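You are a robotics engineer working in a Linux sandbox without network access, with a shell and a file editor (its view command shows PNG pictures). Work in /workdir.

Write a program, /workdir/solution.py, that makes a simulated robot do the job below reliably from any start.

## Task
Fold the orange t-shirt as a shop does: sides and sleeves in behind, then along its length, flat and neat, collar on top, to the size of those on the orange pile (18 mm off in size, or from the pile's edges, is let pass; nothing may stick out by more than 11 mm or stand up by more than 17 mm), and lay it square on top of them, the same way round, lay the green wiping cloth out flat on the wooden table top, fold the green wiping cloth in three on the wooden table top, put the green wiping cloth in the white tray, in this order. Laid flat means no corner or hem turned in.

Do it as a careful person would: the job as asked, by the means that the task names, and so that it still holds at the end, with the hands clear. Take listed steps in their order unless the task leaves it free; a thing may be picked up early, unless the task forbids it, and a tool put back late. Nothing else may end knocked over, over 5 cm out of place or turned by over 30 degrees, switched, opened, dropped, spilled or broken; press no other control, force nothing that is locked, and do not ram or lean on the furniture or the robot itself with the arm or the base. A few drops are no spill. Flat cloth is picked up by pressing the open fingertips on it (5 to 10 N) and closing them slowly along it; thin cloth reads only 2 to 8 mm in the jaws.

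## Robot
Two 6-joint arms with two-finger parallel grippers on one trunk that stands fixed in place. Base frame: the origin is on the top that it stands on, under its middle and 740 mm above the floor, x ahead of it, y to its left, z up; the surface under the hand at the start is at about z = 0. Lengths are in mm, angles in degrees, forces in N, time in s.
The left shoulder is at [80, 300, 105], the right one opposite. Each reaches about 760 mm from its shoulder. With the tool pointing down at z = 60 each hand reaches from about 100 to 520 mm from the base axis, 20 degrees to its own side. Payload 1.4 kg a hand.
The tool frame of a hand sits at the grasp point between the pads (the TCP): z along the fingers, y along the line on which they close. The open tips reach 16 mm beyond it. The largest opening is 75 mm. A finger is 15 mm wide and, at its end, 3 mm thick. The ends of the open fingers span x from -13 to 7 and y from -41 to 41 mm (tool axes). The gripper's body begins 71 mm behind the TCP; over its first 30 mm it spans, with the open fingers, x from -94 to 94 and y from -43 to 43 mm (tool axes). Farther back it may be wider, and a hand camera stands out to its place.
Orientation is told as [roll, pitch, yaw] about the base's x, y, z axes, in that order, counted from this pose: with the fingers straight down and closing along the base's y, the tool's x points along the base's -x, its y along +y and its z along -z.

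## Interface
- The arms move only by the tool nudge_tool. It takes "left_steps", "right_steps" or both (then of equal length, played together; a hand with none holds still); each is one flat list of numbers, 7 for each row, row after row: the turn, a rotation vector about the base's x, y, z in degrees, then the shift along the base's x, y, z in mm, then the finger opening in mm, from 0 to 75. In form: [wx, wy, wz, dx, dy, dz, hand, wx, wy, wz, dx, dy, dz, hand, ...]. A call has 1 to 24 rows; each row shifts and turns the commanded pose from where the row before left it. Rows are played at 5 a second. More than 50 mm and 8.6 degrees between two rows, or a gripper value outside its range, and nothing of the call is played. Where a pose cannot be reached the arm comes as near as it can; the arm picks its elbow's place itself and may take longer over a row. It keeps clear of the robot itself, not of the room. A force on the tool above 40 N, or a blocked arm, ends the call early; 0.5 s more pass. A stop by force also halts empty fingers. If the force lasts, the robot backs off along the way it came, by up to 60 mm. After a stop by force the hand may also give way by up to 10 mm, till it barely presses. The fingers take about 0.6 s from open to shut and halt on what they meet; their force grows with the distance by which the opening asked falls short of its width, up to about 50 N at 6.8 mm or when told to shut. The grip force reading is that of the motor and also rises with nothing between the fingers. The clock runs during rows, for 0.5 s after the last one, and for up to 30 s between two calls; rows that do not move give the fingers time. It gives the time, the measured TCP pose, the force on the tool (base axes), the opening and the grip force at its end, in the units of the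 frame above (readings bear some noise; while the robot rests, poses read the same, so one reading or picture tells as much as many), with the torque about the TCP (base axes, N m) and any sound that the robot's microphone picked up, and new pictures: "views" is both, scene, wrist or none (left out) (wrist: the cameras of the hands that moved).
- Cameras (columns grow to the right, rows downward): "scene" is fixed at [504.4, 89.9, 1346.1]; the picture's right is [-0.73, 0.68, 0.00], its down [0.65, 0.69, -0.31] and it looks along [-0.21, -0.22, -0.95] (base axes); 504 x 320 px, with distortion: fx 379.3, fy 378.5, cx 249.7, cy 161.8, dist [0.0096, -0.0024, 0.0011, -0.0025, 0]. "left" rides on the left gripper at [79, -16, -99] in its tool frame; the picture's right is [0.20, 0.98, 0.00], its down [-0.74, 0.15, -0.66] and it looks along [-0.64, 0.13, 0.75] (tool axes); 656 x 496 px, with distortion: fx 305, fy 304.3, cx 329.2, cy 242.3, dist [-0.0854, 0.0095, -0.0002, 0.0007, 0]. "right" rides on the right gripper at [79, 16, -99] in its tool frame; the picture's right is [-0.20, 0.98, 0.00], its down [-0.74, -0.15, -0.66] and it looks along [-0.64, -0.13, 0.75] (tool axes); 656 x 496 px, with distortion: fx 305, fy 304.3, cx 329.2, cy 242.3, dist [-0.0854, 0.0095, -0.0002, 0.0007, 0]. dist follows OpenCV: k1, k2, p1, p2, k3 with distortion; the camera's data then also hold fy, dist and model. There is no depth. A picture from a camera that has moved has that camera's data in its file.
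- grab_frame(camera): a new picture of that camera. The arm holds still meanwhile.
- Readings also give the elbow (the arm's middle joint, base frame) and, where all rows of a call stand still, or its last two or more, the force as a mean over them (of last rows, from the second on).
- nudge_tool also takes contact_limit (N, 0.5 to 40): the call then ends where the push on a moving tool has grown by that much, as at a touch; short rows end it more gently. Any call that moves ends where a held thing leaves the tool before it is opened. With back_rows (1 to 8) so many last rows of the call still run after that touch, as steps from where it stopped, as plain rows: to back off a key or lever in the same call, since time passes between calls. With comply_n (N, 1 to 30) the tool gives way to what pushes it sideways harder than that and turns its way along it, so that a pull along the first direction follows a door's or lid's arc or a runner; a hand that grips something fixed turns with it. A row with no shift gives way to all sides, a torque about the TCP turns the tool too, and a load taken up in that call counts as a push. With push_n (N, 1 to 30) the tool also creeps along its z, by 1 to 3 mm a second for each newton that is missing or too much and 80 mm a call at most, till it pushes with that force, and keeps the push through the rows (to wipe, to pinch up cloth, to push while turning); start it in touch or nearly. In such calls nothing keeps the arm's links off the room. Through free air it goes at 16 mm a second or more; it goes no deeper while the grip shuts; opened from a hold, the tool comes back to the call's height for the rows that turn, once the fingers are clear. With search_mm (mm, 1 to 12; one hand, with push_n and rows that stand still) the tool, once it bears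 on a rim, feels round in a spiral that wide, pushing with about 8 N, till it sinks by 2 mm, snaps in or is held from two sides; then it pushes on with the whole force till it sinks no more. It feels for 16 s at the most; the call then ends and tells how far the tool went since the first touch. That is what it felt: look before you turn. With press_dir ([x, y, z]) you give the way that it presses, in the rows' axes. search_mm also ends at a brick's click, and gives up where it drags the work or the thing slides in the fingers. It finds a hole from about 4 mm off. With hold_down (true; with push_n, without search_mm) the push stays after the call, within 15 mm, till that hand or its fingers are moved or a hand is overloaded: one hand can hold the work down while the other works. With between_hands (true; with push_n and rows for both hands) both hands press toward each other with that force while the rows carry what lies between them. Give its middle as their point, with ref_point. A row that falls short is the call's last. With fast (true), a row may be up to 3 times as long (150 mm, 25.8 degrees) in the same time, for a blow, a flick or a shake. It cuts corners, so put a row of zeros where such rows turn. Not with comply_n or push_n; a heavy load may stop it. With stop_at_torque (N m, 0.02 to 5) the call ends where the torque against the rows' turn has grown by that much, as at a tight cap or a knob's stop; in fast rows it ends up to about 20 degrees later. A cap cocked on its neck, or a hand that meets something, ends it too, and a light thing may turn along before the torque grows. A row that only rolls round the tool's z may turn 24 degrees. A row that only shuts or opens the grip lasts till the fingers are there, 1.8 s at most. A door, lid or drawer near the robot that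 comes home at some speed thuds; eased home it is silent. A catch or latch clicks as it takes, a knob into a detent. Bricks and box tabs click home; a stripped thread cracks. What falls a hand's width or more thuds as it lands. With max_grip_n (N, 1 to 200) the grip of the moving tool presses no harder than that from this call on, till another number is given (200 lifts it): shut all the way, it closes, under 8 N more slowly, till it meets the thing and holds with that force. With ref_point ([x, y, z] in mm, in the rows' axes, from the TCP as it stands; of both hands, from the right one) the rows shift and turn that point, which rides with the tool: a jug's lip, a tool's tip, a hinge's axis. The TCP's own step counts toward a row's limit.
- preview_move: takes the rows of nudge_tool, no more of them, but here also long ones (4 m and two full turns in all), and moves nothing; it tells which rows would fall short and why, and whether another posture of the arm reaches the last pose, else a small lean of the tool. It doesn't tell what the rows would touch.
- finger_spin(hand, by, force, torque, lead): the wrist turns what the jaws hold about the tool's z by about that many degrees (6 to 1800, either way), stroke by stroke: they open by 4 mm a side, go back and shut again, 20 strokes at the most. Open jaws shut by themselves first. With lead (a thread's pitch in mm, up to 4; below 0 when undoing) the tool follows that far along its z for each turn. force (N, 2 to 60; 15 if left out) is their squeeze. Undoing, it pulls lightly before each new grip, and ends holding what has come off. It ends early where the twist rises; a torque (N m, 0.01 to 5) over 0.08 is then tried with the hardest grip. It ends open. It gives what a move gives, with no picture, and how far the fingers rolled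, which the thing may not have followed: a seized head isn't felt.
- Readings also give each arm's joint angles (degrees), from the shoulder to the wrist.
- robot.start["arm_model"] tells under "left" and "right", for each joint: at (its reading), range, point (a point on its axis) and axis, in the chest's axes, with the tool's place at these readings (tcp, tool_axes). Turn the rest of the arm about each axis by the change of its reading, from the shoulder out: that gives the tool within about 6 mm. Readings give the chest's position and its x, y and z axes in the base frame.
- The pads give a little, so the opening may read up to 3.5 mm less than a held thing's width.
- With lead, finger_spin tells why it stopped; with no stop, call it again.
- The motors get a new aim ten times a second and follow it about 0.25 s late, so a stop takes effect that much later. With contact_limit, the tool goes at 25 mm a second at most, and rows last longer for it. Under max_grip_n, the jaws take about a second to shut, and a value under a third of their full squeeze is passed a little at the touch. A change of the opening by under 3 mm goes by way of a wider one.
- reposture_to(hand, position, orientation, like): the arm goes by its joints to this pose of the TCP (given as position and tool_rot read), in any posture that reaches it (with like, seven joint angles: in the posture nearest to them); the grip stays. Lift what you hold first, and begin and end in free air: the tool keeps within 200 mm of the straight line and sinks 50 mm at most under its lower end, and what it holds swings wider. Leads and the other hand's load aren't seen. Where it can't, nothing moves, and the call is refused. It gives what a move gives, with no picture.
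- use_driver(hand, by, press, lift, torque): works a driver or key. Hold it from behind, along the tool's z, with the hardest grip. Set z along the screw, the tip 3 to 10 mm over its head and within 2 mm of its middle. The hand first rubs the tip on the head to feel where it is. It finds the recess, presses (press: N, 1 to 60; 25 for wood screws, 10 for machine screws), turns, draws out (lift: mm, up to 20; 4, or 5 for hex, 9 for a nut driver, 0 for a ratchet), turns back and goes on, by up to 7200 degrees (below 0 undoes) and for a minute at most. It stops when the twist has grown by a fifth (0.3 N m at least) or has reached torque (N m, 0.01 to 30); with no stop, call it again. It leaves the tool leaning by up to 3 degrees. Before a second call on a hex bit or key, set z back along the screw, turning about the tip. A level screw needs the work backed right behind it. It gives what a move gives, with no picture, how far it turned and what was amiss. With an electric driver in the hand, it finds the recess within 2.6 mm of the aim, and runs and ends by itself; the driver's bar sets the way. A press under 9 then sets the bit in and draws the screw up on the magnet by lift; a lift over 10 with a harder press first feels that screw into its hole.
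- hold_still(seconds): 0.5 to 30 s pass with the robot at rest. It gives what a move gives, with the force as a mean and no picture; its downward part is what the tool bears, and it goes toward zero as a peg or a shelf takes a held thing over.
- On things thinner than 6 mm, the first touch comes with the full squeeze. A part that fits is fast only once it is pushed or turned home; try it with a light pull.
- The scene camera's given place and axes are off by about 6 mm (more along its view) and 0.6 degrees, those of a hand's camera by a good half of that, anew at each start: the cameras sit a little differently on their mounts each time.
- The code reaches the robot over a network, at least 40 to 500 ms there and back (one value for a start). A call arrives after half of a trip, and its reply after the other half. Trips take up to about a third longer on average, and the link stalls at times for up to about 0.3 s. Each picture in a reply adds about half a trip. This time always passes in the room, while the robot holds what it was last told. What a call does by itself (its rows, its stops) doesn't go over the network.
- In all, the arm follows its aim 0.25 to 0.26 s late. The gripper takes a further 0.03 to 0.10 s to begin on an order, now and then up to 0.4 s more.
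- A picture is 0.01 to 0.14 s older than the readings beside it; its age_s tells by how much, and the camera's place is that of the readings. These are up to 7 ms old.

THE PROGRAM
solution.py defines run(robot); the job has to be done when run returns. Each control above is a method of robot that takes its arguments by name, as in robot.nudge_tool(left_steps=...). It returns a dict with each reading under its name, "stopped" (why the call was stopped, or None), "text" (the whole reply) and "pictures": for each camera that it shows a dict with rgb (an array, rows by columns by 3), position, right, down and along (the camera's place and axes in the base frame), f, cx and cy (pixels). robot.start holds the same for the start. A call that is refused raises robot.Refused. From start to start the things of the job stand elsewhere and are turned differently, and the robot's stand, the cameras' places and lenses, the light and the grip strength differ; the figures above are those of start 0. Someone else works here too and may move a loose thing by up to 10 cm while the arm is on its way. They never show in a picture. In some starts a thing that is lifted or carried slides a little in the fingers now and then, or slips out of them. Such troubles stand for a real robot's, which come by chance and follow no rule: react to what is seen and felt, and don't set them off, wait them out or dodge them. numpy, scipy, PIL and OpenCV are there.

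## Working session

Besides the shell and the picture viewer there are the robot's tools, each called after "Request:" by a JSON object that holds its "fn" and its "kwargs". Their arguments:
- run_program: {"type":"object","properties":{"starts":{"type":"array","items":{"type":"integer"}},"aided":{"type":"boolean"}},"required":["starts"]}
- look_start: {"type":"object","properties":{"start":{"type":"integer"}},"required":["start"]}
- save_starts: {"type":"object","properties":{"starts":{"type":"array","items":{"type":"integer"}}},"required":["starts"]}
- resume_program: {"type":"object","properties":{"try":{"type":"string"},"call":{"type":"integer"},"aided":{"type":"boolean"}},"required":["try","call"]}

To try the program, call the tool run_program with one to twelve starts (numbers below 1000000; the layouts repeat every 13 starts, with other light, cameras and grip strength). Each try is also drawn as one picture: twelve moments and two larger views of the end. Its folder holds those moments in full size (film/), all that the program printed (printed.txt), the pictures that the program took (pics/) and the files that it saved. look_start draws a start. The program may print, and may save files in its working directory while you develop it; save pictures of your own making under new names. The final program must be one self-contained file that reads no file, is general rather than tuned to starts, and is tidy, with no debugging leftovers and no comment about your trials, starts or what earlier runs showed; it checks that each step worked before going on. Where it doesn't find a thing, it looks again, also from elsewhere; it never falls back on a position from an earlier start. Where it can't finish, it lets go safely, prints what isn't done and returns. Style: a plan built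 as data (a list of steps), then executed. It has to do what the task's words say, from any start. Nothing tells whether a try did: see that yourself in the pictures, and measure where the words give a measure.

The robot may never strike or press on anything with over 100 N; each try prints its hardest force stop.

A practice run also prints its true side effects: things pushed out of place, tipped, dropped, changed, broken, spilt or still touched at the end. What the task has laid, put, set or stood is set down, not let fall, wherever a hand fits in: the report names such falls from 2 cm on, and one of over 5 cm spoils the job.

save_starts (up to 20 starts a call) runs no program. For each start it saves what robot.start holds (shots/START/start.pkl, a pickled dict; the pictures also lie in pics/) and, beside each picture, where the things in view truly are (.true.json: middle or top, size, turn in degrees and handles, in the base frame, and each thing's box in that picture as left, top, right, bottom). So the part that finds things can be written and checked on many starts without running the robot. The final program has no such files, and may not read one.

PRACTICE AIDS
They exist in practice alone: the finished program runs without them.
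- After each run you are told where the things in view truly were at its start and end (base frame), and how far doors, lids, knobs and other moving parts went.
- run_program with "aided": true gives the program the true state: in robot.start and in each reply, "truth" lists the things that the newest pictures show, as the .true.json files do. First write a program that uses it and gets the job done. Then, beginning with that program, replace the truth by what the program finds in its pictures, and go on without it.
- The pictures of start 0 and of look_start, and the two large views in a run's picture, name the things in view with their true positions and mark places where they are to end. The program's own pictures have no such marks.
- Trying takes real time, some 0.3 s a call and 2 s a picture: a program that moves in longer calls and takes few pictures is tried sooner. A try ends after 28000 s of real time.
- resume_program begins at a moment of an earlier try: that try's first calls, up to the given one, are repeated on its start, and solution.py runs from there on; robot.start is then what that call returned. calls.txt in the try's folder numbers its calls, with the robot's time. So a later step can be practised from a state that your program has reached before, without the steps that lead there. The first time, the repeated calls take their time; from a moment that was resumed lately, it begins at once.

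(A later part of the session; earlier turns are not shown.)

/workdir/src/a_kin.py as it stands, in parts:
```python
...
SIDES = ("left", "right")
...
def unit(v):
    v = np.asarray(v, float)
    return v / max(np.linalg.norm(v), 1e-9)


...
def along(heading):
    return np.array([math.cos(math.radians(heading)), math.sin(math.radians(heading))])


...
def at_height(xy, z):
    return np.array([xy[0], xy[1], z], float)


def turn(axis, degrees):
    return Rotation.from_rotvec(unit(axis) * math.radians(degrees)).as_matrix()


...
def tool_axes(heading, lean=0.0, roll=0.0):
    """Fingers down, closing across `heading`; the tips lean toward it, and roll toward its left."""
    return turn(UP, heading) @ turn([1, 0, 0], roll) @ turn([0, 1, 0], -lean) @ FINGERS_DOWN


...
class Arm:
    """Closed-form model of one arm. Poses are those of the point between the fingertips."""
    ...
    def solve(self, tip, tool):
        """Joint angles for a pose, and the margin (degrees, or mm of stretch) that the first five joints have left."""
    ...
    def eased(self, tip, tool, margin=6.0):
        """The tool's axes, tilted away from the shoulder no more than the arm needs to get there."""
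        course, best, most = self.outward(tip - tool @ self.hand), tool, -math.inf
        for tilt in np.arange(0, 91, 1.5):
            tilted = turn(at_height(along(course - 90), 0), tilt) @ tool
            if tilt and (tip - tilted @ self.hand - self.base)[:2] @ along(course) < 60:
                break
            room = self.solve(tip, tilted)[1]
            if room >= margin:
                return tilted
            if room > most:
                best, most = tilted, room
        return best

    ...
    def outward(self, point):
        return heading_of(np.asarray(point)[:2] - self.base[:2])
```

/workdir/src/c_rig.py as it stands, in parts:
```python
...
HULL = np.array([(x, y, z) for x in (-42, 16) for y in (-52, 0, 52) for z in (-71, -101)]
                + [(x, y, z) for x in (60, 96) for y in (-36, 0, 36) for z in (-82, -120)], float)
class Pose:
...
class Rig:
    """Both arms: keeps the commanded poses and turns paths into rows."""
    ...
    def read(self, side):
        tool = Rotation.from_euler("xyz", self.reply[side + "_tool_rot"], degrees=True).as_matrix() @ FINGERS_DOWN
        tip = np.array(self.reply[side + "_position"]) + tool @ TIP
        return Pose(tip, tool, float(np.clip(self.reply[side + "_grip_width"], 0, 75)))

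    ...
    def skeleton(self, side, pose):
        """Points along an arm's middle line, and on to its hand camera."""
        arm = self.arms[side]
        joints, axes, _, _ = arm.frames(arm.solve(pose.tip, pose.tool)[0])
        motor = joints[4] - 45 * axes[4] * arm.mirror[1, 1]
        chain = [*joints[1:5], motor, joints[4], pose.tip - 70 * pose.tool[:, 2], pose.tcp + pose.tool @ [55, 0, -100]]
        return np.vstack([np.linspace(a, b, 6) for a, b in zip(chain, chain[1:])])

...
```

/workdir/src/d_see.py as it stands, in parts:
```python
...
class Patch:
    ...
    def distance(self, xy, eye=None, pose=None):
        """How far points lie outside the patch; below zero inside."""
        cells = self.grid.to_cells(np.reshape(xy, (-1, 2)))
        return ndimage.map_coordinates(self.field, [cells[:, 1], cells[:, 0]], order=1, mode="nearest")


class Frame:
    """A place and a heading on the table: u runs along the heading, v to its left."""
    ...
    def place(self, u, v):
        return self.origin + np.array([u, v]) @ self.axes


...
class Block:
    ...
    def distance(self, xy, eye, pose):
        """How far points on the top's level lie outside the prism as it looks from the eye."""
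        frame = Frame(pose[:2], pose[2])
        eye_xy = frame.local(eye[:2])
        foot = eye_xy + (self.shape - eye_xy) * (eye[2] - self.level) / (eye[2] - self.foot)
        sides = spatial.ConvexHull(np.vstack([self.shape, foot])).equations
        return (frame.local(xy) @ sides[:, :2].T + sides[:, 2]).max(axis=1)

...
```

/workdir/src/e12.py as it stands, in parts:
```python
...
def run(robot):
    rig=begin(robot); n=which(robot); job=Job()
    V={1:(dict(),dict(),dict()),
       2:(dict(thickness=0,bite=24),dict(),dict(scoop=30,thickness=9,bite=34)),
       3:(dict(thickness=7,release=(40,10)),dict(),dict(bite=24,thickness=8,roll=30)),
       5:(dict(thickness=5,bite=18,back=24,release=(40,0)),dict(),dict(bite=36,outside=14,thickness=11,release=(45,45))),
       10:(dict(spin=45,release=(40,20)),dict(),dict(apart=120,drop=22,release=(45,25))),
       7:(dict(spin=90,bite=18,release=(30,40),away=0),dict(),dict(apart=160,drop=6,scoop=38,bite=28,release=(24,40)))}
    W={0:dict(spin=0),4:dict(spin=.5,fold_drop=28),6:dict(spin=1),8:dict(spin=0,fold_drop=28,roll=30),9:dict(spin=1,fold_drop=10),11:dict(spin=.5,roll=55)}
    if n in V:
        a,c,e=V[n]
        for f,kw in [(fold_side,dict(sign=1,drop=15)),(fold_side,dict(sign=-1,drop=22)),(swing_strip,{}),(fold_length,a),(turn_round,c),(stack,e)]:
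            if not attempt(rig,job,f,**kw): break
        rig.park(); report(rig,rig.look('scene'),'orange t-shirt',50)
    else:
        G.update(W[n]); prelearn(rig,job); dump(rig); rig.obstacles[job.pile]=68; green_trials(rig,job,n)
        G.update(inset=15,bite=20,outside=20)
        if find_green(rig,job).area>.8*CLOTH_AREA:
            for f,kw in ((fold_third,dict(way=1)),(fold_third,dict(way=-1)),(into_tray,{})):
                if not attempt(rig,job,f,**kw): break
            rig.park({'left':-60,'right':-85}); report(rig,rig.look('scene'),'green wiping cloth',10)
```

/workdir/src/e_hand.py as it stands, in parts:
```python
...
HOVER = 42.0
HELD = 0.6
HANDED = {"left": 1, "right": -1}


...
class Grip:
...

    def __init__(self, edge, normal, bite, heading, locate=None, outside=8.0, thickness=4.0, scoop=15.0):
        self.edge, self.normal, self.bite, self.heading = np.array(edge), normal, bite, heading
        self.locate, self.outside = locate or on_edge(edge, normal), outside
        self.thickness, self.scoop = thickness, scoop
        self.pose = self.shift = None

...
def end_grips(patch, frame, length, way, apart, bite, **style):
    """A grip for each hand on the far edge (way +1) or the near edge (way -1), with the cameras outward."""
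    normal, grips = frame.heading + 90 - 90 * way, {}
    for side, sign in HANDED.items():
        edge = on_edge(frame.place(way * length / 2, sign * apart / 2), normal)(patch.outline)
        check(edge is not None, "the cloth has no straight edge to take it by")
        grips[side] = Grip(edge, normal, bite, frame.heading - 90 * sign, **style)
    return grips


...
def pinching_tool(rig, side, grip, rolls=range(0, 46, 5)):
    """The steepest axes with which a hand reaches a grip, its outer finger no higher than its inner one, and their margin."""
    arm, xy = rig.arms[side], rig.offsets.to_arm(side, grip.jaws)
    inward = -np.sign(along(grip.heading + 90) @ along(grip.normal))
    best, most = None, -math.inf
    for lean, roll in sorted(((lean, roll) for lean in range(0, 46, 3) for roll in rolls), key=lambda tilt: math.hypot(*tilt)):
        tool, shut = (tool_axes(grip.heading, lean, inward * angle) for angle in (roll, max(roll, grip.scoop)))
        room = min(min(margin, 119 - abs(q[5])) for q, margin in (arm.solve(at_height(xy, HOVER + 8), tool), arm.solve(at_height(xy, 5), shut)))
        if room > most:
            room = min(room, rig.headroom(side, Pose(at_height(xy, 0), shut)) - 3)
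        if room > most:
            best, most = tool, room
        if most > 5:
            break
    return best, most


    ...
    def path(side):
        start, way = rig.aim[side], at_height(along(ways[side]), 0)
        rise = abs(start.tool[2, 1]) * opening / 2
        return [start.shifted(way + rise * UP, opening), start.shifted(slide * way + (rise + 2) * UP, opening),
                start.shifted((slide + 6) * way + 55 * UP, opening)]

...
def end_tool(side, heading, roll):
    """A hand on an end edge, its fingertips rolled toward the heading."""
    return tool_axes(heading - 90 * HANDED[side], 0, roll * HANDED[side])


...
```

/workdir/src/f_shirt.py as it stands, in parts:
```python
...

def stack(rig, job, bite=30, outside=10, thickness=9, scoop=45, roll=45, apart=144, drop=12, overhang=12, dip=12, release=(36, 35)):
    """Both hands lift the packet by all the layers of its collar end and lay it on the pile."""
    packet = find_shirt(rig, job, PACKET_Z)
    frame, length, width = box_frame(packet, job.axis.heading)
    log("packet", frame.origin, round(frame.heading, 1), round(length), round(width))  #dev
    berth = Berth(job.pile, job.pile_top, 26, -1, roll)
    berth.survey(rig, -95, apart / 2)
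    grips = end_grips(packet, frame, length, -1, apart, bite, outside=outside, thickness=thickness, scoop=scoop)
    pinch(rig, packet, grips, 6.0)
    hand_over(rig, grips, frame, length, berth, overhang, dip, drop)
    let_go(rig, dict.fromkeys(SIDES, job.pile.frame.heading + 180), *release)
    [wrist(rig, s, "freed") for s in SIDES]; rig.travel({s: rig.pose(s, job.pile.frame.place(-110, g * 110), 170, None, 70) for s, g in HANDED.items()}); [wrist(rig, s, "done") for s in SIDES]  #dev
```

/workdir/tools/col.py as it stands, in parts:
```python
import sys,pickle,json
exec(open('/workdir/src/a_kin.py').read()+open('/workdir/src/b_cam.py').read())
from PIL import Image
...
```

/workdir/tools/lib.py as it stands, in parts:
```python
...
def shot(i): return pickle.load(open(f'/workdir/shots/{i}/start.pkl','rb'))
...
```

```bash
cd /workdir; cat > /tmp/gap.py <<'EOF'
import sys; sys.path.insert(0,'/workdir/tools')
from lib import *
st=shot(10); arms={s:Arm(s,st) for s in SIDES}
class G: arms=arms
H={'left':1,'right':-1}
names=['upper','fore','link','motor','motor2','hand','cam']
def conf(F,u,z,apart,roll,leans,skew=(0,0)):
    P={}
    for (s,g),l,k in zip(H.items(),leans,skew):
        tip=at_height(F.place(u,g*apart/2),z); tool=tool_axes(F.heading-90*g+k,l,roll*g); tool=arms[s].eased(tip,tool); P[s]=Pose(tip,tool)
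    D=spatial.distance.cdist(*[Rig.skeleton(G,s,P[s]) for s in SIDES]); i,j=np.unravel_index(D.argmin(),D.shape)
    return f"gap {D.min():4.0f} {names[i//6]}/{names[j//6]:6s} clear {[round((P[s].tcp+HULL@P[s].tool.T)[:,2].min()-z) for s in SIDES]} room {[round(arms[s].solve(P[s].tip,P[s].tool)[1]) for s in SIDES]} q6 {[round(arms[s].solve(P[s].tip,P[s].tool)[0][5]) for s in SIDES]}"
if __name__=='__main__':
  for roll in (0,20,30,45):
    for leans in ((0,0),(15,15),(25,25)):
        print(roll,leans)
        print('   pick',conf(Frame((462,-180),17),-92,3,150,roll,leans))
        print('   rel3',conf(Frame((515,91),1),-92,55,150,roll,leans))
        print('   rel2',conf(Frame((573,213),3),-92,55,150,roll,leans))
        print('   rel8',conf(Frame((500,212),1),-92,55,150,roll,leans))
        print('   far2',conf(Frame((573,213),3),110,280,150,roll,leans))
EOF
python3 /tmp/gap.py; python3 - <<'EOF'
import sys; sys.path.insert(0,'/workdir/tools')
from lib import *
st=shot(10); a=Arm('right',st); print(a.base,a.offset,a.upper,a.fore,a.link,a.hand,a.limits)
EOF
```

```text
0 (0, 0)
   pick gap   68 motor/link   clear [71, 87] room [9, 35] q6 [-16, -96]
   rel3 gap   42 motor/motor  clear [87, 80] room [17, 9] q6 [-63, -47]
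   rel2 gap  124 link/motor  clear [87, 30] room [14, 11] q6 [-79, -45]
   rel8 gap   99 link/motor  clear [87, 49] room [22, 13] q6 [-80, -37]
   far2 gap  200 hand/hand   clear [5, -86] room [9, -13] q6 [-83, -55]
0 (15, 15)
   pick gap  124 motor/link   clear [69, 69] room [13, 29] q6 [-17, -105]
   rel3 gap  122 motor/motor  clear [69, 69] room [24, 14] q6 [-69, -50]
   rel2 gap  189 link/motor  clear [69, 23] room [15, 11] q6 [-86, -47]
   rel8 gap  163 link/motor  clear [69, 43] room [22, 11] q6 [-88, -39]
   far2 gap  225 hand/hand   clear [3, -100] room [9, 2] q6 [-87, -57]
0 (25, 25)
   pick gap  192 motor/link   clear [47, 47] room [44, 24] q6 [-17, -112]
   rel3 gap  192 motor/motor  clear [47, 47] room [28, 28] q6 [-73, -51]
   rel2 gap  220 hand/hand   clear [47, 17] room [15, 7] q6 [-90, -48]
   rel8 gap  211 link/motor  clear [47, 37] room [21, 11] q6 [-94, -40]
   far2 gap  239 hand/hand   clear [-1, -104] room [8, 4] q6 [-90, -58]
20 (0, 0)
   pick gap   51 motor/link   clear [58, 64] room [9, 42] q6 [-10, -97]
   rel3 gap   15 motor/motor  clear [64, 64] room [44, 26] q6 [-60, -43]
   rel2 gap   83 motor/motor  clear [64, 35] room [46, 10] q6 [-78, -42]
   rel8 gap   62 motor/motor  clear [64, 51] room [48, 10] q6 [-78, -34]
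   far2 gap  191 hand/hand   clear [4, -124] room [10, -3] q6 [-82, -54]
20 (15, 15)
   pick gap  123 motor/link   clear [53, 53] room [36, 47] q6 [-16, -108]
   rel3 gap  120 motor/motor  clear [53, 53] room [52, 45] q6 [-67, -49]
   rel2 gap  152 motor/motor  clear [53, 36] room [47, 9] q6 [-85, -47]
   rel8 gap  130 motor/motor  clear [53, 53] room [48, 14] q6 [-87, -39]
   far2 gap  217 hand/hand   clear [2, -117] room [11, 6] q6 [-87, -58]
20 (25, 25)
   pick gap  190 motor/link   clear [32, 32] room [56, 47] q6 [-19, -116]
   rel3 gap  192 motor/motor  clear [32, 32] room [56, 56] q6 [-71, -52]
   rel2 gap  207 motor/motor  clear [32, 28] room [47, 12] q6 [-90, -49]
   rel8 gap  201 link/motor  clear [32, 32] room [47, 46] q6 [-94, -41]
   far2 gap  232 hand/hand   clear [-2, -105] room [10, 6] q6 [-90, -59]
30 (0, 0)
   pick gap   45 motor/link   clear [45, 49] room [8, 31] q6 [-7, -98]
   rel3 gap   15 motor/motor  clear [49, 49] room [57, 40] q6 [-59, -43]
   rel2 gap   65 motor/motor  clear [49, 32] room [60, 12] q6 [-78, -42]
   rel8 gap   42 motor/motor  clear [49, 43] room [44, 9] q6 [-78, -33]
   far2 gap  185 hand/hand   clear [6, -131] room [8, -9] q6 [-83, -55]
30 (15, 15)
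   pick gap  121 motor/link   clear [42, 42] room [42, 36] q6 [-16, -109]
   rel3 gap  120 motor/motor  clear [42, 42] room [51, 59] q6 [-67, -50]
   rel2 gap  133 motor/motor  clear [42, 42] room [57, 8] q6 [-85, -48]
   rel8 gap  131 motor/motor  clear [42, 42] room [42, 42] q6 [-87, -40]
   far2 gap  213 hand/hand   clear [4, -121] room [9, 3] q6 [-87, -59]
30 (25, 25)
   pick gap  188 motor/link   clear [23, 23] room [62, 41] q6 [-21, -118]
   rel3 gap  193 motor/motor  clear [23, 23] room [47, 70] q6 [-72, -53]
   rel2 gap  205 motor/motor  clear [23, 23] room [57, 38] q6 [-90, -51]
   rel8 gap  202 link/motor  clear [23, 23] room [43, 60] q6 [-94, -44]
   far2 gap  229 hand/hand   clear [-1, -105] room [8, 6] q6 [-90, -61]
45 (0, 0)
   pick gap   37 motor/link   clear [22, 25] room [7, 16] q6 [-3, -97]
   rel3 gap   16 motor/motor  clear [25, 25] room [43, 52] q6 [-61, -44]
   rel2 gap   37 motor/motor  clear [25, 21] room [42, 11] q6 [-79, -45]
   rel8 gap   26 motor/motor  clear [25, 25] room [28, 21] q6 [-79, -34]
   far2 gap  174 hand/hand   clear [6, -127] room [8, -23] q6 [-83, -58]
45 (15, 15)
   pick gap  117 motor/link   clear [19, 19] room [46, 20] q6 [-17, -109]
   rel3 gap  124 motor/motor  clear [19, 19] room [35, 64] q6 [-69, -53]
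   rel2 gap  136 motor/motor  clear [19, 19] room [39, 54] q6 [-86, -53]
   rel8 gap  133 motor/motor  clear [19, 19] room [26, 59] q6 [-87, -45]
   far2 gap  206 hand/hand   clear [4, -117] room [9, -4] q6 [-87, -64]
45 (25, 25)
   pick gap  183 motor/fore   clear [8, 8] room [50, 27] q6 [-26, -120]
   rel3 gap  196 motor/motor  clear [8, 8] room [31, 55] q6 [-73, -58]
   rel2 gap  208 motor/motor  clear [8, 8] room [40, 76] q6 [-90, -57]
   rel8 gap  205 link/motor  clear [8, 8] room [26, 68] q6 [-94, -50]
   far2 gap  224 hand/hand   clear [-1, -111] room [8, 5] q6 [-90, -66]
[  60.  -300.1  104.9] 20.00099997500125 264.04571573877126 252.21183556685043 73.95904053587245 [ 41.    0.  182.3] [[-148.  173.]
 [ -88.  118.]
 [   2.  175.]
 [ -88.   88.]
 [   2.  178.]
 [-118.  118.]]
```

```bash
cd /workdir; python3 - <<'EOF'
def sub(path, old, new, count=1):
    s=open(path).read(); assert old in s, (path, old[:60]); open(path,'w').write(s.replace(old,new,count))
sub('src/a_kin.py','''        """The tool's axes, tilted away from the shoulder no more than the arm needs to get there."""
        course, best, most = self.outward(tip - tool @ self.hand), tool, -math.inf
        for tilt in np.arange(0, 91, 1.5):
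            tilted = turn(at_height(along(course - 90), 0), tilt) @ tool
            if tilt and (tip - tilted @ self.hand - self.base)[:2] @ along(course) < 60:
''','''        """The tool's axes, tilted away from the shoulder no more than the arm needs to get there."""
        hand, ray, best, most = unit(tool @ self.hand), unit(tip - self.base), tool, -math.inf
        for tilt in np.arange(0, math.degrees(math.acos(min(hand @ ray, 1))) + 1, 1.5):
            tilted = turn(np.cross(hand, ray), tilt) @ tool
            if tilt and (tip - tilted @ self.hand - self.base)[:2] @ unit(ray[:2]) < 60:
''')
p='src/e_hand.py'
sub(p,'thickness=4.0, scoop=15.0):','thickness=4.0, scoop=15.0, lean=0):')
sub(p,'self.thickness, self.scoop = thickness, scoop','self.thickness, self.scoop, self.lean = thickness, scoop, lean')
sub(p,'for lean in range(0, 46, 3)','for lean in range(grip.lean, 46, 3)')
sub(p,'frame.heading - 90 * sign, **style)','frame.heading - 90 * sign, lean=SPLAY, **style)')
sub(p,'return tool_axes(heading - 90 * HANDED[side], 0, roll * HANDED[side])','return tool_axes(heading - 90 * HANDED[side], SPLAY, roll * HANDED[side])')
sub(p,'HELD = 0.6\n','HELD = 0.6\nSPLAY = 18\n')
sub(p,'''    """A hand on an end edge, its fingertips rolled toward the heading."""''','''    """A hand on an end edge: it leans away from the other hand, and its fingertips are rolled toward the heading."""''')
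sub('src/f_shirt.py','scoop=45, roll=45, apart=144','scoop=40, roll=40, apart=150')
sub('src/e12.py','apart=120','apart=136')
EOF
tools/build.sh a_kin.py b_cam.py c_rig.py d_see.py e_hand.py f_shirt.py g_green.py dev.py e12.py; for n in 10 2 3; do python3 tools/mock.py $n; cut -c1-200 /tmp/mock/log.txt | grep  "!!\|>>\|first\|SETB\|survey"; done;  cut -c1-200 /tmp/mock/log.txt | tail -22
```

```text
built
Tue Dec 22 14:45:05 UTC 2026
clock 121.39999999999996 cpu 4.945996165
>> fold_side
>> fold_side
>> swing_strip
>> fold_length
>> turn_round
>> stack
 83 survey   t=95.2 |l [451.5 278.6 116.6] err[0. 0. 0.] rot[0. 0. 0.] F[0.2 0.8 0.5] w70.0 |r [465.7 143.4 120. ] err[ 0.  0. -0.] rot[ 0. -0.  0.] F[-0.4 -0.1  0.1] w70.0 
   !! {'lowright': 6, 'lowleft': 8}
first 16.0
clock 121.69999999999999 cpu 4.896417891
>> fold_side
>> fold_side
>> swing_strip
>> fold_length
>> turn_round
>> stack
 84 survey   t=95.7 |l [473.8 280.6 116.9] err[0. 0. 0.] rot[ 0. -0. -0.] F[-0.2 -0.6  0. ] w70.0 |r [482.2 129.5 120. ] err[ 0.  0. -0.] rot[-0.  0.  0.] F[-0.5  0.2 -0.6] w70.0 
first 12.0
clock 118.69999999999996 cpu 4.6939013
>> fold_side
>> fold_side
>> swing_strip
>> fold_length
>> turn_round
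>> stack
 84 survey   t=94.1 |l [419.6 160.9 116.5] err[0. 0. 0.] rot[ 0. -0.  0.] F[-0.4  0.2  0.4] w70.0 |r [421.5  11.2 117.8] err[ 0. -0.  0.] rot[ 0. -0. -0.] F[ 0.4 -1.   0.1] w70.0 
   !! {'lowleft': 5, 'lowright': 3}
first -12.0
STEP stack {'bite': 24, 'thickness': 8, 'roll': 30} call 80
>> stack
packet [ 461.4 -206.2] 17.6 255 216
 84 survey   t=94.1 |l [419.6 160.9 116.5] err[0. 0. 0.] rot[ 0. -0.  0.] F[-0.4  0.2  0.4] w70.0 |r [421.5  11.2 117.8] err[ 0. -0.  0.] rot[ 0. -0. -0.] F[ 0.4 -1.   0.1] w70.0 
block [513.1  93.4   1. ] []
reg left [419.6 160.9 116.5] pred [-2.1  2.8] [-1.4  1.9 -1.5 -0.1 -0.2  0. ] 0.87
reg right [421.5  11.2 117.8] pred [-0.6  2.4] [-0.8  2.6 -1.9  0.4 -0.2  0. ] 1.0
 88 above    t=96.9 |l [ 331.2 -170.7   52.9] err[0. 0. 0.] rot[ 0. -0.  0.] F[-0.4  0.2  0.4] w34.0 |r [ 373.8 -311.9   49.2] err[0. 0. 0.] rot[-0.  0. -0.] F[ 0.4 -1.   0.1] w34.0 
reg left [ 331.2 -170.7   52.9] pred [-2.4  1.1] [-3.8  1.6 -2.4 -0.3 -0.5  0.5] 0.99
edge left [ 321.8 -171.9] [ 321.3 -172. ] head -72 tool [0.19, -0.32, -0.93] normal 198
reg right [ 373.8 -311.9   49.2] pred [-1.7 -1.4] [-0.1 -4.2 -1.5  0.2 -0.1 -0. ] 0.98
edge right [ 366.4 -315.1] [ 366.8 -315. ] head 108 tool [-0.09, 0.29, -0.95] normal 198
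 92 press    t=99.1 |l [ 322.5 -158.8    2. ] err[ 0.   0.  15.2] rot[ 0. -0. -0.] F[-0.4  0.2  0.4] w34.0 |r [ 360.7 -310.1    2. ] err[ 0.  -0.   4.9] rot[-0.  0. -0.] F[ 0.4 -1.   0.1] w34.0 
   !! {'lowleft': 5, 'lowright': 3}
 95 shut     t=101.0 |l [ 333.6 -154.1    2. ] err[ 0.   0.  30.6] rot[ 0.  0. -0.] F[-0.4  0.2  0.4] w2.5 |r [ 359.4 -304.4    2. ] err[ 0.  -0.  25.1] rot[ 0.  0. -0.] F[ 0.4 -1.   0.1] w2.5 
 98 held     t=102.1 |l [ 347.9 -166.4   15. ] err[0. 0. 0.] rot[ 0.  0. -0.] F[-0.4  0.2  0.4] w2.5 |r [ 387.5 -304.1    9.8] err[0. 0. 0.] rot[ 0.  0. -0.] F[ 0.4 -1.   0.1] w2.5 
jaws {'left': array([99.2, 75. ]), 'right': array([ 99.1, -75. ])} hang 227
 99 carry    t=105.2 |l [ 477.7 -125.2  297.8] err[ 0. -0.  0.] rot[ 0. -0. -0.] F[-0.4  0.2  0.4] w2.5 |r [ 519.5 -262.3  297.8] err[0. 0. 0.] rot[ 0.  0. -0.] F[ 0.4 -1.   0.1] w2.5 
first -12.0
103 carry    t=108.3 |l [652.7 169.1 306. ] err[0. 0. 0.] rot[-0. -0.  0.] F[-0.4  0.2  0.4] w2.5 |r [655.   18.4 307.4] err[ 0. -0.  0.] rot[ 0. -0. -0.] F[ 0.4 -1.   0.1] w2.5 
104 carry    t=112.6 |l [413.9 164.7  57.4] err[0. 0. 0.] rot[-0. -0.  0.] F[-0.4  0.2  0.4] w2.5 |r [416.2  14.   58.8] err[ 0. -0.  0.] rot[ 0. -0. -0.] F[ 0.4 -1.   0.1] w2.5 
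108 free     t=114.7 |l [372.9 164.  112.4] err[0. 0. 0.] rot[-0. -0.  0.] F[-0.4  0.2  0.4] w36.0 |r [375.2  13.3 113.8] err[ 0. -0.  0.] rot[ 0. -0. -0.] F[ 0.4 -1.   0.1] w36.0 
```

```bash
cd /workdir; sleep 20; timeout 500 python3 tools/mock.py 0; cut -c1-200 /tmp/mock/log.txt | grep -v "^reg\|^taut\|press\|shut\|held" | head -90
```

```text
clock 421.40000000000043 cpu 11.055013898
>> dump
green [ 222.7 -620.9] 22064.0 [([276.0, -555.0], 137, 0.0), ([190.0, -544.0], 139, 0.0), ([110.0, -606.0], 93, 0.95), ([250.0, -717.0], 105, 1.0), ([313.0, -648.0], 131, 0.0)]
VARIANT {'inset': 18, 'bite': 24, 'outside': 24, 'force': 7.0, 'thickness': 4.0, 'drop': 8, 'back': 20, 'tilt': 25, 'opening': 24, 'slide': 0, 'spin': 0, 'roll': 45.0, 'fold_drop': 18.0}
LAY open_up
>> open_up
 15 above    t=18.5 |r [ 130.7 -603.5   48.6] err[0. 0. 0.] rot[ 0. -0.  0.] F[-0.4 -0.2  0. ] w52.0 
edge right [ 129.6 -606.5] [ 126.6 -605.8] head -92 tool [0.0, 0.0, -1.0] normal 178
 24 carry    t=32.7 |r [ 330. -490.   16.] err[ 0.  0. -0.] rot[-0.  0. -0.] F[-0.4 -0.2  0. ] w2.5 
green [ 328.6 -307.1] 21192.0 [([320.0, -155.0], 63, 0.59), ([330.0, -484.0], 38, 0.3), ([388.0, -268.0], 140, 0.0)]
tail [ 320. -154.] 339
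 26 free     t=34.8 |r [ 330. -526.   71.] err[0. 0. 0.] rot[-0.  0. -0.] F[-0.4 -0.2  0. ] w22.0 
 27 above    t=36.5 |r [ 321.4 -175.2   48.5] err[ 0.  0. -0.] rot[-0. -0. -0.] F[-0.4 -0.2  0. ] w52.0 
edge right [ 322.2 -173.9] [ 322.8 -171.3] head 3 tool [0.0, 0.0, -1.0] normal 93
 36 carry    t=50.1 |r [ 330. -490.   16.] err[0. 0. 0.] rot[-0.  0. -0.] F[-0.4 -0.2  0. ] w2.5 
green [ 328.3 -284. ] 25380.0 [([322.0, -86.0], 38, 0.31), ([330.0, -484.0], 38, 0.3)]
tail [322. -84.] 409
 38 above    t=52.0 |l [ 321.4 -107.7   52.1] err[ 0.  0. -0.] rot[ 0. -0. -0.] F[-0.5 -0.2  0.3] w52.0 
edge left [ 322.3 -104. ] [ 320.7 -103. ] head 3 tool [0.01, -0.17, -0.98] normal 93
 44 carry    t=60.7 |l [485.7   3.2 257. ] err[0. 0. 0.] rot[ 0. -0. -0.] F[-0.5 -0.2  0.3] w2.5 |r [ 554.  -347.9  257. ] err[0. 0. 0.] rot[-0. -0. -0.] F[-0.4 -0.2  0. ] w2.5 
 45 carry    t=61.6 |l [485.7   3.2 257. ] err[ 0. -0.  0.] rot[-0.  0. -0.] F[-0.5 -0.2  0.3] w2.5 |r [ 556.6 -361.6  257. ] err[0. 0. 0.] rot[-0. -0. -0.] F[-0.4 -0.2  0. ] w2.5 
 46 carry    t=62.5 |l [485.7   3.3 257. ] err[ 0. -0.  0.] rot[ 0. -0. -0.] F[-0.5 -0.2  0.3] w2.5 |r [ 559.3 -375.3  257. ] err[0. 0. 0.] rot[-0. -0. -0.] F[-0.4 -0.2  0. ] w2.5 
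 47 carry    t=63.4 |l [485.7   3.3 257. ] err[ 0. -0.  0.] rot[ 0.  0. -0.] F[-0.5 -0.2  0.3] w2.5 |r [ 562. -389.  257.] err[ 0. -0.  0.] rot[-0. -0. -0.] F[-0.4 -0.2  0. ] w2.5 
 48 carry    t=64.3 |l [485.7   3.3 257. ] err[ 0. -0.  0.] rot[ 0. -0. -0.] F[-0.5 -0.2  0.3] w2.5 |r [ 564.6 -402.7  257. ] err[ 0. -0.  0.] rot[-0. -0. -0.] F[-0.4 -0.2  0. ] w2.5 
 49 carry    t=65.2 |l [485.7   3.4 257. ] err[ 0. -0.  0.] rot[ 0.  0. -0.] F[-0.5 -0.2  0.3] w2.5 |r [ 567.3 -416.4  257. ] err[0. 0. 0.] rot[-0. -0. -0.] F[-0.4 -0.2  0. ] w2.5 
 50 carry    t=68.1 |l [228.5 -46.2  21.9] err[ 0.  0. -0.] rot[ 0. -0. -0.] F[-0.5 -0.2  0.3] w2.5 |r [ 311.2 -471.8   21.9] err[ 0. -0. -0.] rot[-0. -0. -0.] F[-0.4 -0.2  0. ] w2.5 
 51 free     t=70.4 |r [ 311.2 -487.8   76.9] err[ 0. -0.  0.] rot[-0. -0. -0.] F[-0.4 -0.2  0. ] w40.0 
green [ 348.6 -237.8] 60768.0 [([453.0, -124.0], 98, 1.0), ([230.0, -35.0], 68, 0.69), ([314.0, -469.0], 67, 0.77), ([488.0, -304.0], 96, 1.0)]
pair [226.6 -31. ] [ 453.1 -124.2] 3.48 True
 54 above    t=74.8 |r [ 435.9 -131.7   49.2] err[-0.  0. -0.] rot[-0.  0. -0.] F[-0.4 -0.2  0. ] w48.0 
edge right [ 436.9 -132. ] [ 439.1 -133.3] head -66 tool [0.0, 0.0, -1.0] normal 24
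 60 carry    t=83.9 |l [ 180.  -137.3  388. ] err[0. 0. 0.] rot[-0.  0. -0.] F[-0.5 -0.2  0.3] w2.5 |r [ 262.1 -514.7  382.8] err[-0.  0. -0.] rot[ 0.  0. -0.] F[-0.4 -0.2  0. ] w2.5 
 61 carry    t=86.0 |l [ 180.  -137.2  388. ] err[-0.  0.  0.] rot[-0.  0. -0.] F[-0.5 -0.2  0.3] w2.5 |r [ 253.1 -517.7  383.3] err[-0.  0. -0.] rot[ 0.  0. -0.] F[-0.4 -0.2  0. ] w2.5 
   !! {'limitright': (array([-92., -18.,  88.,  88.,  15.,  21.]), 0)}
 62 carry    t=88.3 |l [ 180.  -137.2  388. ] err[0. 0. 0.] rot[-0.  0.  0.] F[-0.5 -0.2  0.3] w2.5 |r [ 243.3 -514.9  382. ] err[-0.  0. -0.] rot[ 0.  0. -0.] F[-0.4 -0.2  0. ] w2.5 
 63 carry    t=90.4 |l [ 179.9 -137.1  388. ] err[0. 0. 0.] rot[-0.  0.  0.] F[-0.5 -0.2  0.3] w2.5 |r [ 234.8 -505.   380.5] err[-0. -0. -0.] rot[ 0.  0. -0.] F[-0.4 -0.2  0. ] w2.5 
 64 carry    t=92.5 |l [ 179.9 -137.1  388. ] err[-0.  0.  0.] rot[-0.  0. -0.] F[-0.5 -0.2  0.3] w2.5 |r [ 227.  -478.5  375.4] err[-0. -0. -0.] rot[ 0.  0. -0.] F[-0.4 -0.2  0. ] w2.5 
 65 carry    t=94.2 |l [ 179.9 -137.1  388. ] err[0. 0. 0.] rot[-0.  0. -0.] F[-0.5 -0.2  0.3] w2.5 |r [ 231.  -441.9  386.4] err[ 0.  0. -0.] rot[0. 0. 0.] F[-0.4 -0.2  0. ] w2.5 
 66 carry    t=95.3 |l [ 179.9 -137.   388. ] err[0. 0. 0.] rot[-0.  0. -0.] F[-0.5 -0.2  0.3] w2.5 |r [ 236.1 -426.1  388. ] err[ 0.  0. -0.] rot[0. 0. 0.] F[-0.4 -0.2  0. ] w2.5 
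 67 carry    t=96.4 |l [ 179.9 -137.   388. ] err[0. 0. 0.] rot[-0.  0.  0.] F[-0.5 -0.2  0.3] w2.5 |r [ 238.8 -439.8  388. ] err[ 0.  0. -0.] rot[0. 0. 0.] F[-0.4 -0.2  0. ] w2.5 
 68 carry    t=97.3 |l [ 179.9 -136.9  388. ] err[0. 0. 0.] rot[-0.  0. -0.] F[-0.5 -0.2  0.3] w2.5 |r [ 241.5 -453.5  388. ] err[-0.  0. -0.] rot[0. 0. 0.] F[-0.4 -0.2  0. ] w2.5 
 69 carry    t=98.2 |l [ 179.9 -136.9  388. ] err[0. 0. 0.] rot[-0.  0. -0.] F[-0.5 -0.2  0.3] w2.5 |r [ 244.2 -467.2  388. ] err[-0.  0. -0.] rot[0. 0. 0.] F[-0.4 -0.2  0. ] w2.5 
 70 carry    t=99.1 |l [ 179.9 -136.8  388. ] err[0. 0. 0.] rot[-0. -0. -0.] F[-0.5 -0.2  0.3] w2.5 |r [ 246.8 -480.9  388. ] err[-0.  0. -0.] rot[0. 0. 0.] F[-0.4 -0.2  0. ] w2.5 
 71 carry    t=103.0 |l [423.4 -94.9  18.1] err[0. 0. 0.] rot[-0. -0. -0.] F[-0.5 -0.2  0.3] w2.5 |r [ 489.5 -435.1   18.1] err[-0.  0. -0.] rot[-0.  0. -0.] F[-0.4 -0.2  0. ] w2.5 
 74 free     t=104.9 |l [426.7 -90.   73.1] err[0. 0. 0.] rot[-0. -0. -0.] F[-0.5 -0.2  0.3] w24.0 |r [ 494.5 -438.5   73.1] err[-0.  0. -0.] rot[-0.  0. -0.] F[-0.4 -0.2  0. ] w24.0 
green [ 419.5 -210.2] 92016.0 [([589.0, -100.0], 142, 0.0), ([536.0, -60.0], 140, 0.0), ([217.0, -124.0], 102, 1.0), ([266.0, -363.0], 104, 0.98), ([627.0, -292.0], 92, 1.0)]
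flat? [ 420.8 -208.9] 11 380 245 0.986 [ 6.1  4.2  2.5 32.7]
FIX rub_out 1
>> rub_out
   !! {'lowleft': 3}
green [ 419.5 -210.2] 92016.0 [([589.0, -100.0], 142, 0.0), ([536.0, -60.0], 140, 0.0), ([217.0, -124.0], 102, 1.0), ([266.0, -363.0], 104, 0.98), ([627.0, -292.0], 92, 1.0)]
flat? [ 420.8 -208.9] 11 380 245 0.986 [ 6.1  4.2  2.5 32.7]
FIX rub_out -1
>> rub_out
green [ 419.5 -210.2] 92016.0 [([589.0, -100.0], 142, 0.0), ([536.0, -60.0], 140, 0.0), ([217.0, -124.0], 102, 1.0), ([266.0, -363.0], 104, 0.98), ([627.0, -292.0], 92, 1.0)]
flat? [ 420.8 -208.9] 11 380 245 0.986 [ 6.1  4.2  2.5 32.7]
VARIANT {'inset': 12, 'bite': 16, 'outside': 16, 'force': 7.0, 'thickness': 4.0, 'drop': 8, 'back': 0, 'tilt': 0, 'opening': 24, 'slide': 25, 'spin': 0, 'roll': 45.0, 'fold_drop': 18.0}
LAY from -1 {'left': 138, 'right': -137}
>> spread
 87 above    t=127.1 |l [ 225.  -132.    49.4] err[-0.  0.  0.] rot[ 0.  0. -0.] F[-0.5 -0.2  0.3] w32.0 |r [ 267.8 -348.3   46.7] err[ 0.  0. -0.] rot[-0.  0. -0.] F[-0.4 -0.2  0. ] w32.0 
edge left [ 225.9 -130.7] [ 224.8 -131.1] head -121 tool [0.05, -0.09, -0.99] normal 149
edge right [ 268.7 -350.1] [ 267.8 -354.1] head -36 tool [0.0, 0.0, -1.0] normal 234
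 94 carry    t=135.8 |l [ 180.  -137.3  388. ] err[-0.  0.  0.] rot[-0. -0. -0.] F[-0.5 -0.2  0.3] w2.5 |r [ 303.2 -329.2  474.6] err[0. 0. 0.] rot[ 0. -0.  0.] F[-0.4 -0.2  0. ] w2.5 
 95 carry    t=137.3 |l [ 180.  -137.2  388. ] err[-0.  0.  0.] rot[-0. -0. -0.] F[-0.5 -0.2  0.3] w2.5 |r [ 300.3 -345.8  467.1] err[0. 0. 0.] rot[ 0. -0. -0.] F[-0.4 -0.2  0. ] w2.5 
 96 carry    t=138.8 |l [ 180.  -137.2  388. ] err[-0.  0.  0.] rot[-0. -0. -0.] F[-0.5 -0.2  0.3] w2.5 |r [ 290.  -361.6  453.2] err[0. 0. 0.] rot[ 0. -0.  0.] F[-0.4 -0.2  0. ] w2.5 
 97 carry    t=140.1 |l [ 180.  -137.2  388. ] err[0. 0. 0.] rot[-0. -0. -0.] F[-0.5 -0.2  0.3] w2.5 |r [ 279.2 -377.8  439.7] err[0. 0. 0.] rot[ 0. -0. -0.] F[-0.4 -0.2  0. ] w2.5 
 98 carry    t=141.4 |l [ 179.9 -137.1  388. ] err[-0.  0.  0.] rot[-0. -0. -0.] F[-0.5 -0.2  0.3] w2.5 |r [ 267.7 -393.6  426. ] err[ 0. -0.  0.] rot[ 0. -0. -0.] F[-0.4 -0.2  0. ] w2.5 
 99 carry    t=142.5 |l [ 179.9 -137.1  388. ] err[-0.  0.  0.] rot[-0. -0. -0.] F[-0.5 -0.2  0.3] w2.5 |r [ 250.3 -407.8  406.3] err[0. 0. 0.] rot[ 0. -0. -0.] F[-0.4 -0.2  0. ] w2.5 
100 carry    t=143.4 |l [ 179.9 -137.   388. ] err[0. 0. 0.] rot[-0. -0. -0.] F[-0.5 -0.2  0.3] w2.5 |r [ 235.1 -420.9  388. ] err[0. 0. 0.] rot[ 0. -0. -0.] F[-0.4 -0.2  0. ] w2.5 
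101 carry    t=144.3 |l [ 179.9 -137.   388. ] err[0. 0. 0.] rot[-0. -0. -0.] F[-0.5 -0.2  0.3] w2.5 |r [ 237.8 -434.6  388. ] err[0. 0. 0.] rot[ 0. -0. -0.] F[-0.4 -0.2  0. ] w2.5 
102 carry    t=145.2 |l [ 179.9 -136.9  388. ] err[0. 0. 0.] rot[-0. -0. -0.] F[-0.5 -0.2  0.3] w2.5 |r [ 240.5 -448.3  388. ] err[ 0. -0.  0.] rot[ 0. -0. -0.] F[-0.4 -0.2  0. ] w2.5 
103 carry    t=146.1 |l [ 179.9 -136.9  388. ] err[0. 0. 0.] rot[-0. -0. -0.] F[-0.5 -0.2  0.3] w2.5 |r [ 243.1 -462.   388. ] err[0. 0. 0.] rot[ 0. -0. -0.] F[-0.4 -0.2  0. ] w2.5 
104 carry    t=147.0 |l [ 179.9 -136.9  388. ] err[0. 0. 0.] rot[-0. -0. -0.] F[-0.5 -0.2  0.3] w2.5 |r [ 245.8 -475.7  388. ] err[0. 0. 0.] rot[ 0. -0. -0.] F[-0.4 -0.2  0. ] w2.5 
105 carry    t=150.3 |l [442.1 -86.2  18.1] err[-0.  0.  0.] rot[ 0.  0. -0.] F[-0.5 -0.2  0.3] w2.5 |r [ 509.1 -431.    18.1] err[ 0. -0.  0.] rot[-0. -0. -0.] F[-0.4 -0.2  0. ] w2.5 
108 free     t=152.4 |l [459.4 -60.5  73.1] err[-0.  0.  0.] rot[ 0.  0. -0.] F[-0.5 -0.2  0.3] w24.0 |r [ 534.8 -448.3   73.1] err[ 0. -0.  0.] rot[-0. -0. -0.] F[-0.4 -0.2  0. ] w24.0 
green [ 421.3 -208.7] 92492.0 [([578.0, -53.0], 97, 1.0), ([218.0, -128.0], 106, 1.0), ([268.0, -365.0], 104, 0.99), ([628.0, -286.0], 101, 1.0)]
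flat? [ 422.  -208.6] 12 380 244 0.991 [4.7 4.7 4.8 4. ]
FIX draw_out 1
>> draw_out
green [ 361.4 -258.7] 93092.0 [([518.0, -101.0], 97, 1.0), ([156.0, -177.0], 104, 1.0), ([206.0, -413.0], 101, 1.0), ([569.0, -338.0], 96, 1.0)]
flat? [ 361.3 -258.9] 12 379 245 0.997 [5.6 3.  2.1 1.9]
FIX draw_out -1
>> draw_out
   !! {'gap': 63}
green [ 301.6 -209.2] 92800.0 [([456.0, -52.0], 106, 1.0), ([95.0, -132.0], 103, 1.0), ([148.0, -365.0], 106, 1.0), ([509.0, -288.0], 98, 1.0)]
flat? [ 301.1 -209.3] 12 380 245 0.994 [5.8 4.3 2.3 4.2]
VARIANT {'inset': 15, 'bite': 20, 'outside': 20, 'force': 7.0, 'thickness': 4.0, 'drop': 18, 'back': 20, 'tilt': 25, 'opening': 50, 'slide': 25, 'spin': 0, 'roll': 45.0, 'fold_drop': 18.0}
NO -1 the corners of the green cloth are out of reach
LAY from 1 {'left': 42, 'right': -47}
>> spread
121 above    t=172.6 |l [448.7 -68.2  50.7] err[0. 0. 0.] rot[-0.  0.  0.] F[-0.5 -0.2  0.3] w40.0 |r [ 496.3 -278.6   49.4] err[ 0. -0.  0.] rot[-0. -0. -0.] F[-0.4 -0.2  0. ] w40.0 
```

```bash
cd /workdir; python3 - <<'EOF'
import sys; sys.path.insert(0,'/workdir/tools')
from lib import *
st=shot(10); a=Arm('right',st)
for z in (390,330,270):
  for r in (160,190,220,250):
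    row=[]
    for h in (-90,-60,-30,0,30,60,90):
        tip=np.array([60+r,-300,z]); best=None
        for tilt in range(0,91,3):
            tool=turn([0,-1,0],tilt)@tool_axes(h); q,m=a.solve(tip,tool)
            if m>4 and abs(q[5])<116 and abs(q[0])<80: best=tilt; break
        e=a.eased(tip,tool_axes(h)); q,m=a.solve(tip,e)
        row.append(f"{h}:{best} ({round(m)},{round(math.degrees(math.acos(-e[2,2])))})")
    print(z,r,row)
EOF
```

```text
390 160 ['-90:None (-44,34)', '-60:None (-40,41)', '-30:None (-31,44)', '0:63 (-18,45)', '30:None (-31,44)', '60:None (-40,41)', '90:None (-44,34)']
390 190 ['-90:66 (-23,45)', '-60:60 (-17,53)', '-30:60 (-7,55)', '0:60 (2,55)', '30:60 (-7,55)', '60:60 (-17,53)', '90:66 (-23,45)']
390 220 ['-90:54 (7,60)', '-60:54 (7,60)', '-30:57 (6,58)', '0:57 (8,57)', '30:57 (6,58)', '60:54 (7,60)', '90:54 (7,60)']
390 250 ['-90:51 (6,53)', '-60:54 (7,54)', '-30:54 (8,55)', '0:54 (6,54)', '30:54 (8,55)', '60:54 (7,54)', '90:51 (6,53)']
330 160 ['-90:None (-23,32)', '-60:None (-18,40)', '-30:54 (-10,43)', '0:51 (-2,45)', '30:54 (-10,43)', '60:None (-18,40)', '90:None (-23,32)']
330 190 ['-90:51 (-7,44)', '-60:48 (-1,50)', '-30:48 (6,52)', '0:48 (7,49)', '30:48 (6,52)', '60:48 (-1,50)', '90:51 (-7,44)']
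330 220 ['-90:45 (7,48)', '-60:45 (6,47)', '-30:45 (6,46)', '0:45 (8,46)', '30:45 (6,46)', '60:45 (6,47)', '90:45 (7,48)']
330 250 ['-90:42 (7,42)', '-60:42 (6,42)', '-30:42 (6,43)', '0:42 (7,43)', '30:42 (6,43)', '60:42 (6,42)', '90:42 (7,42)']
270 160 ['-90:None (-9,32)', '-60:45 (-4,38)', '-30:42 (4,43)', '0:39 (7,42)', '30:42 (4,43)', '60:45 (-4,38)', '90:None (-9,32)']
270 190 ['-90:36 (7,44)', '-60:36 (7,41)', '-30:36 (7,39)', '0:36 (7,37)', '30:36 (7,39)', '60:36 (7,41)', '90:36 (7,44)']
270 220 ['-90:33 (7,35)', '-60:33 (6,34)', '-30:33 (7,34)', '0:33 (7,34)', '30:33 (7,34)', '60:33 (6,34)', '90:33 (7,35)']
270 250 ['-90:30 (7,31)', '-60:30 (6,31)', '-30:30 (6,31)', '0:30 (7,31)', '30:30 (6,31)', '60:30 (6,31)', '90:30 (7,31)']
```

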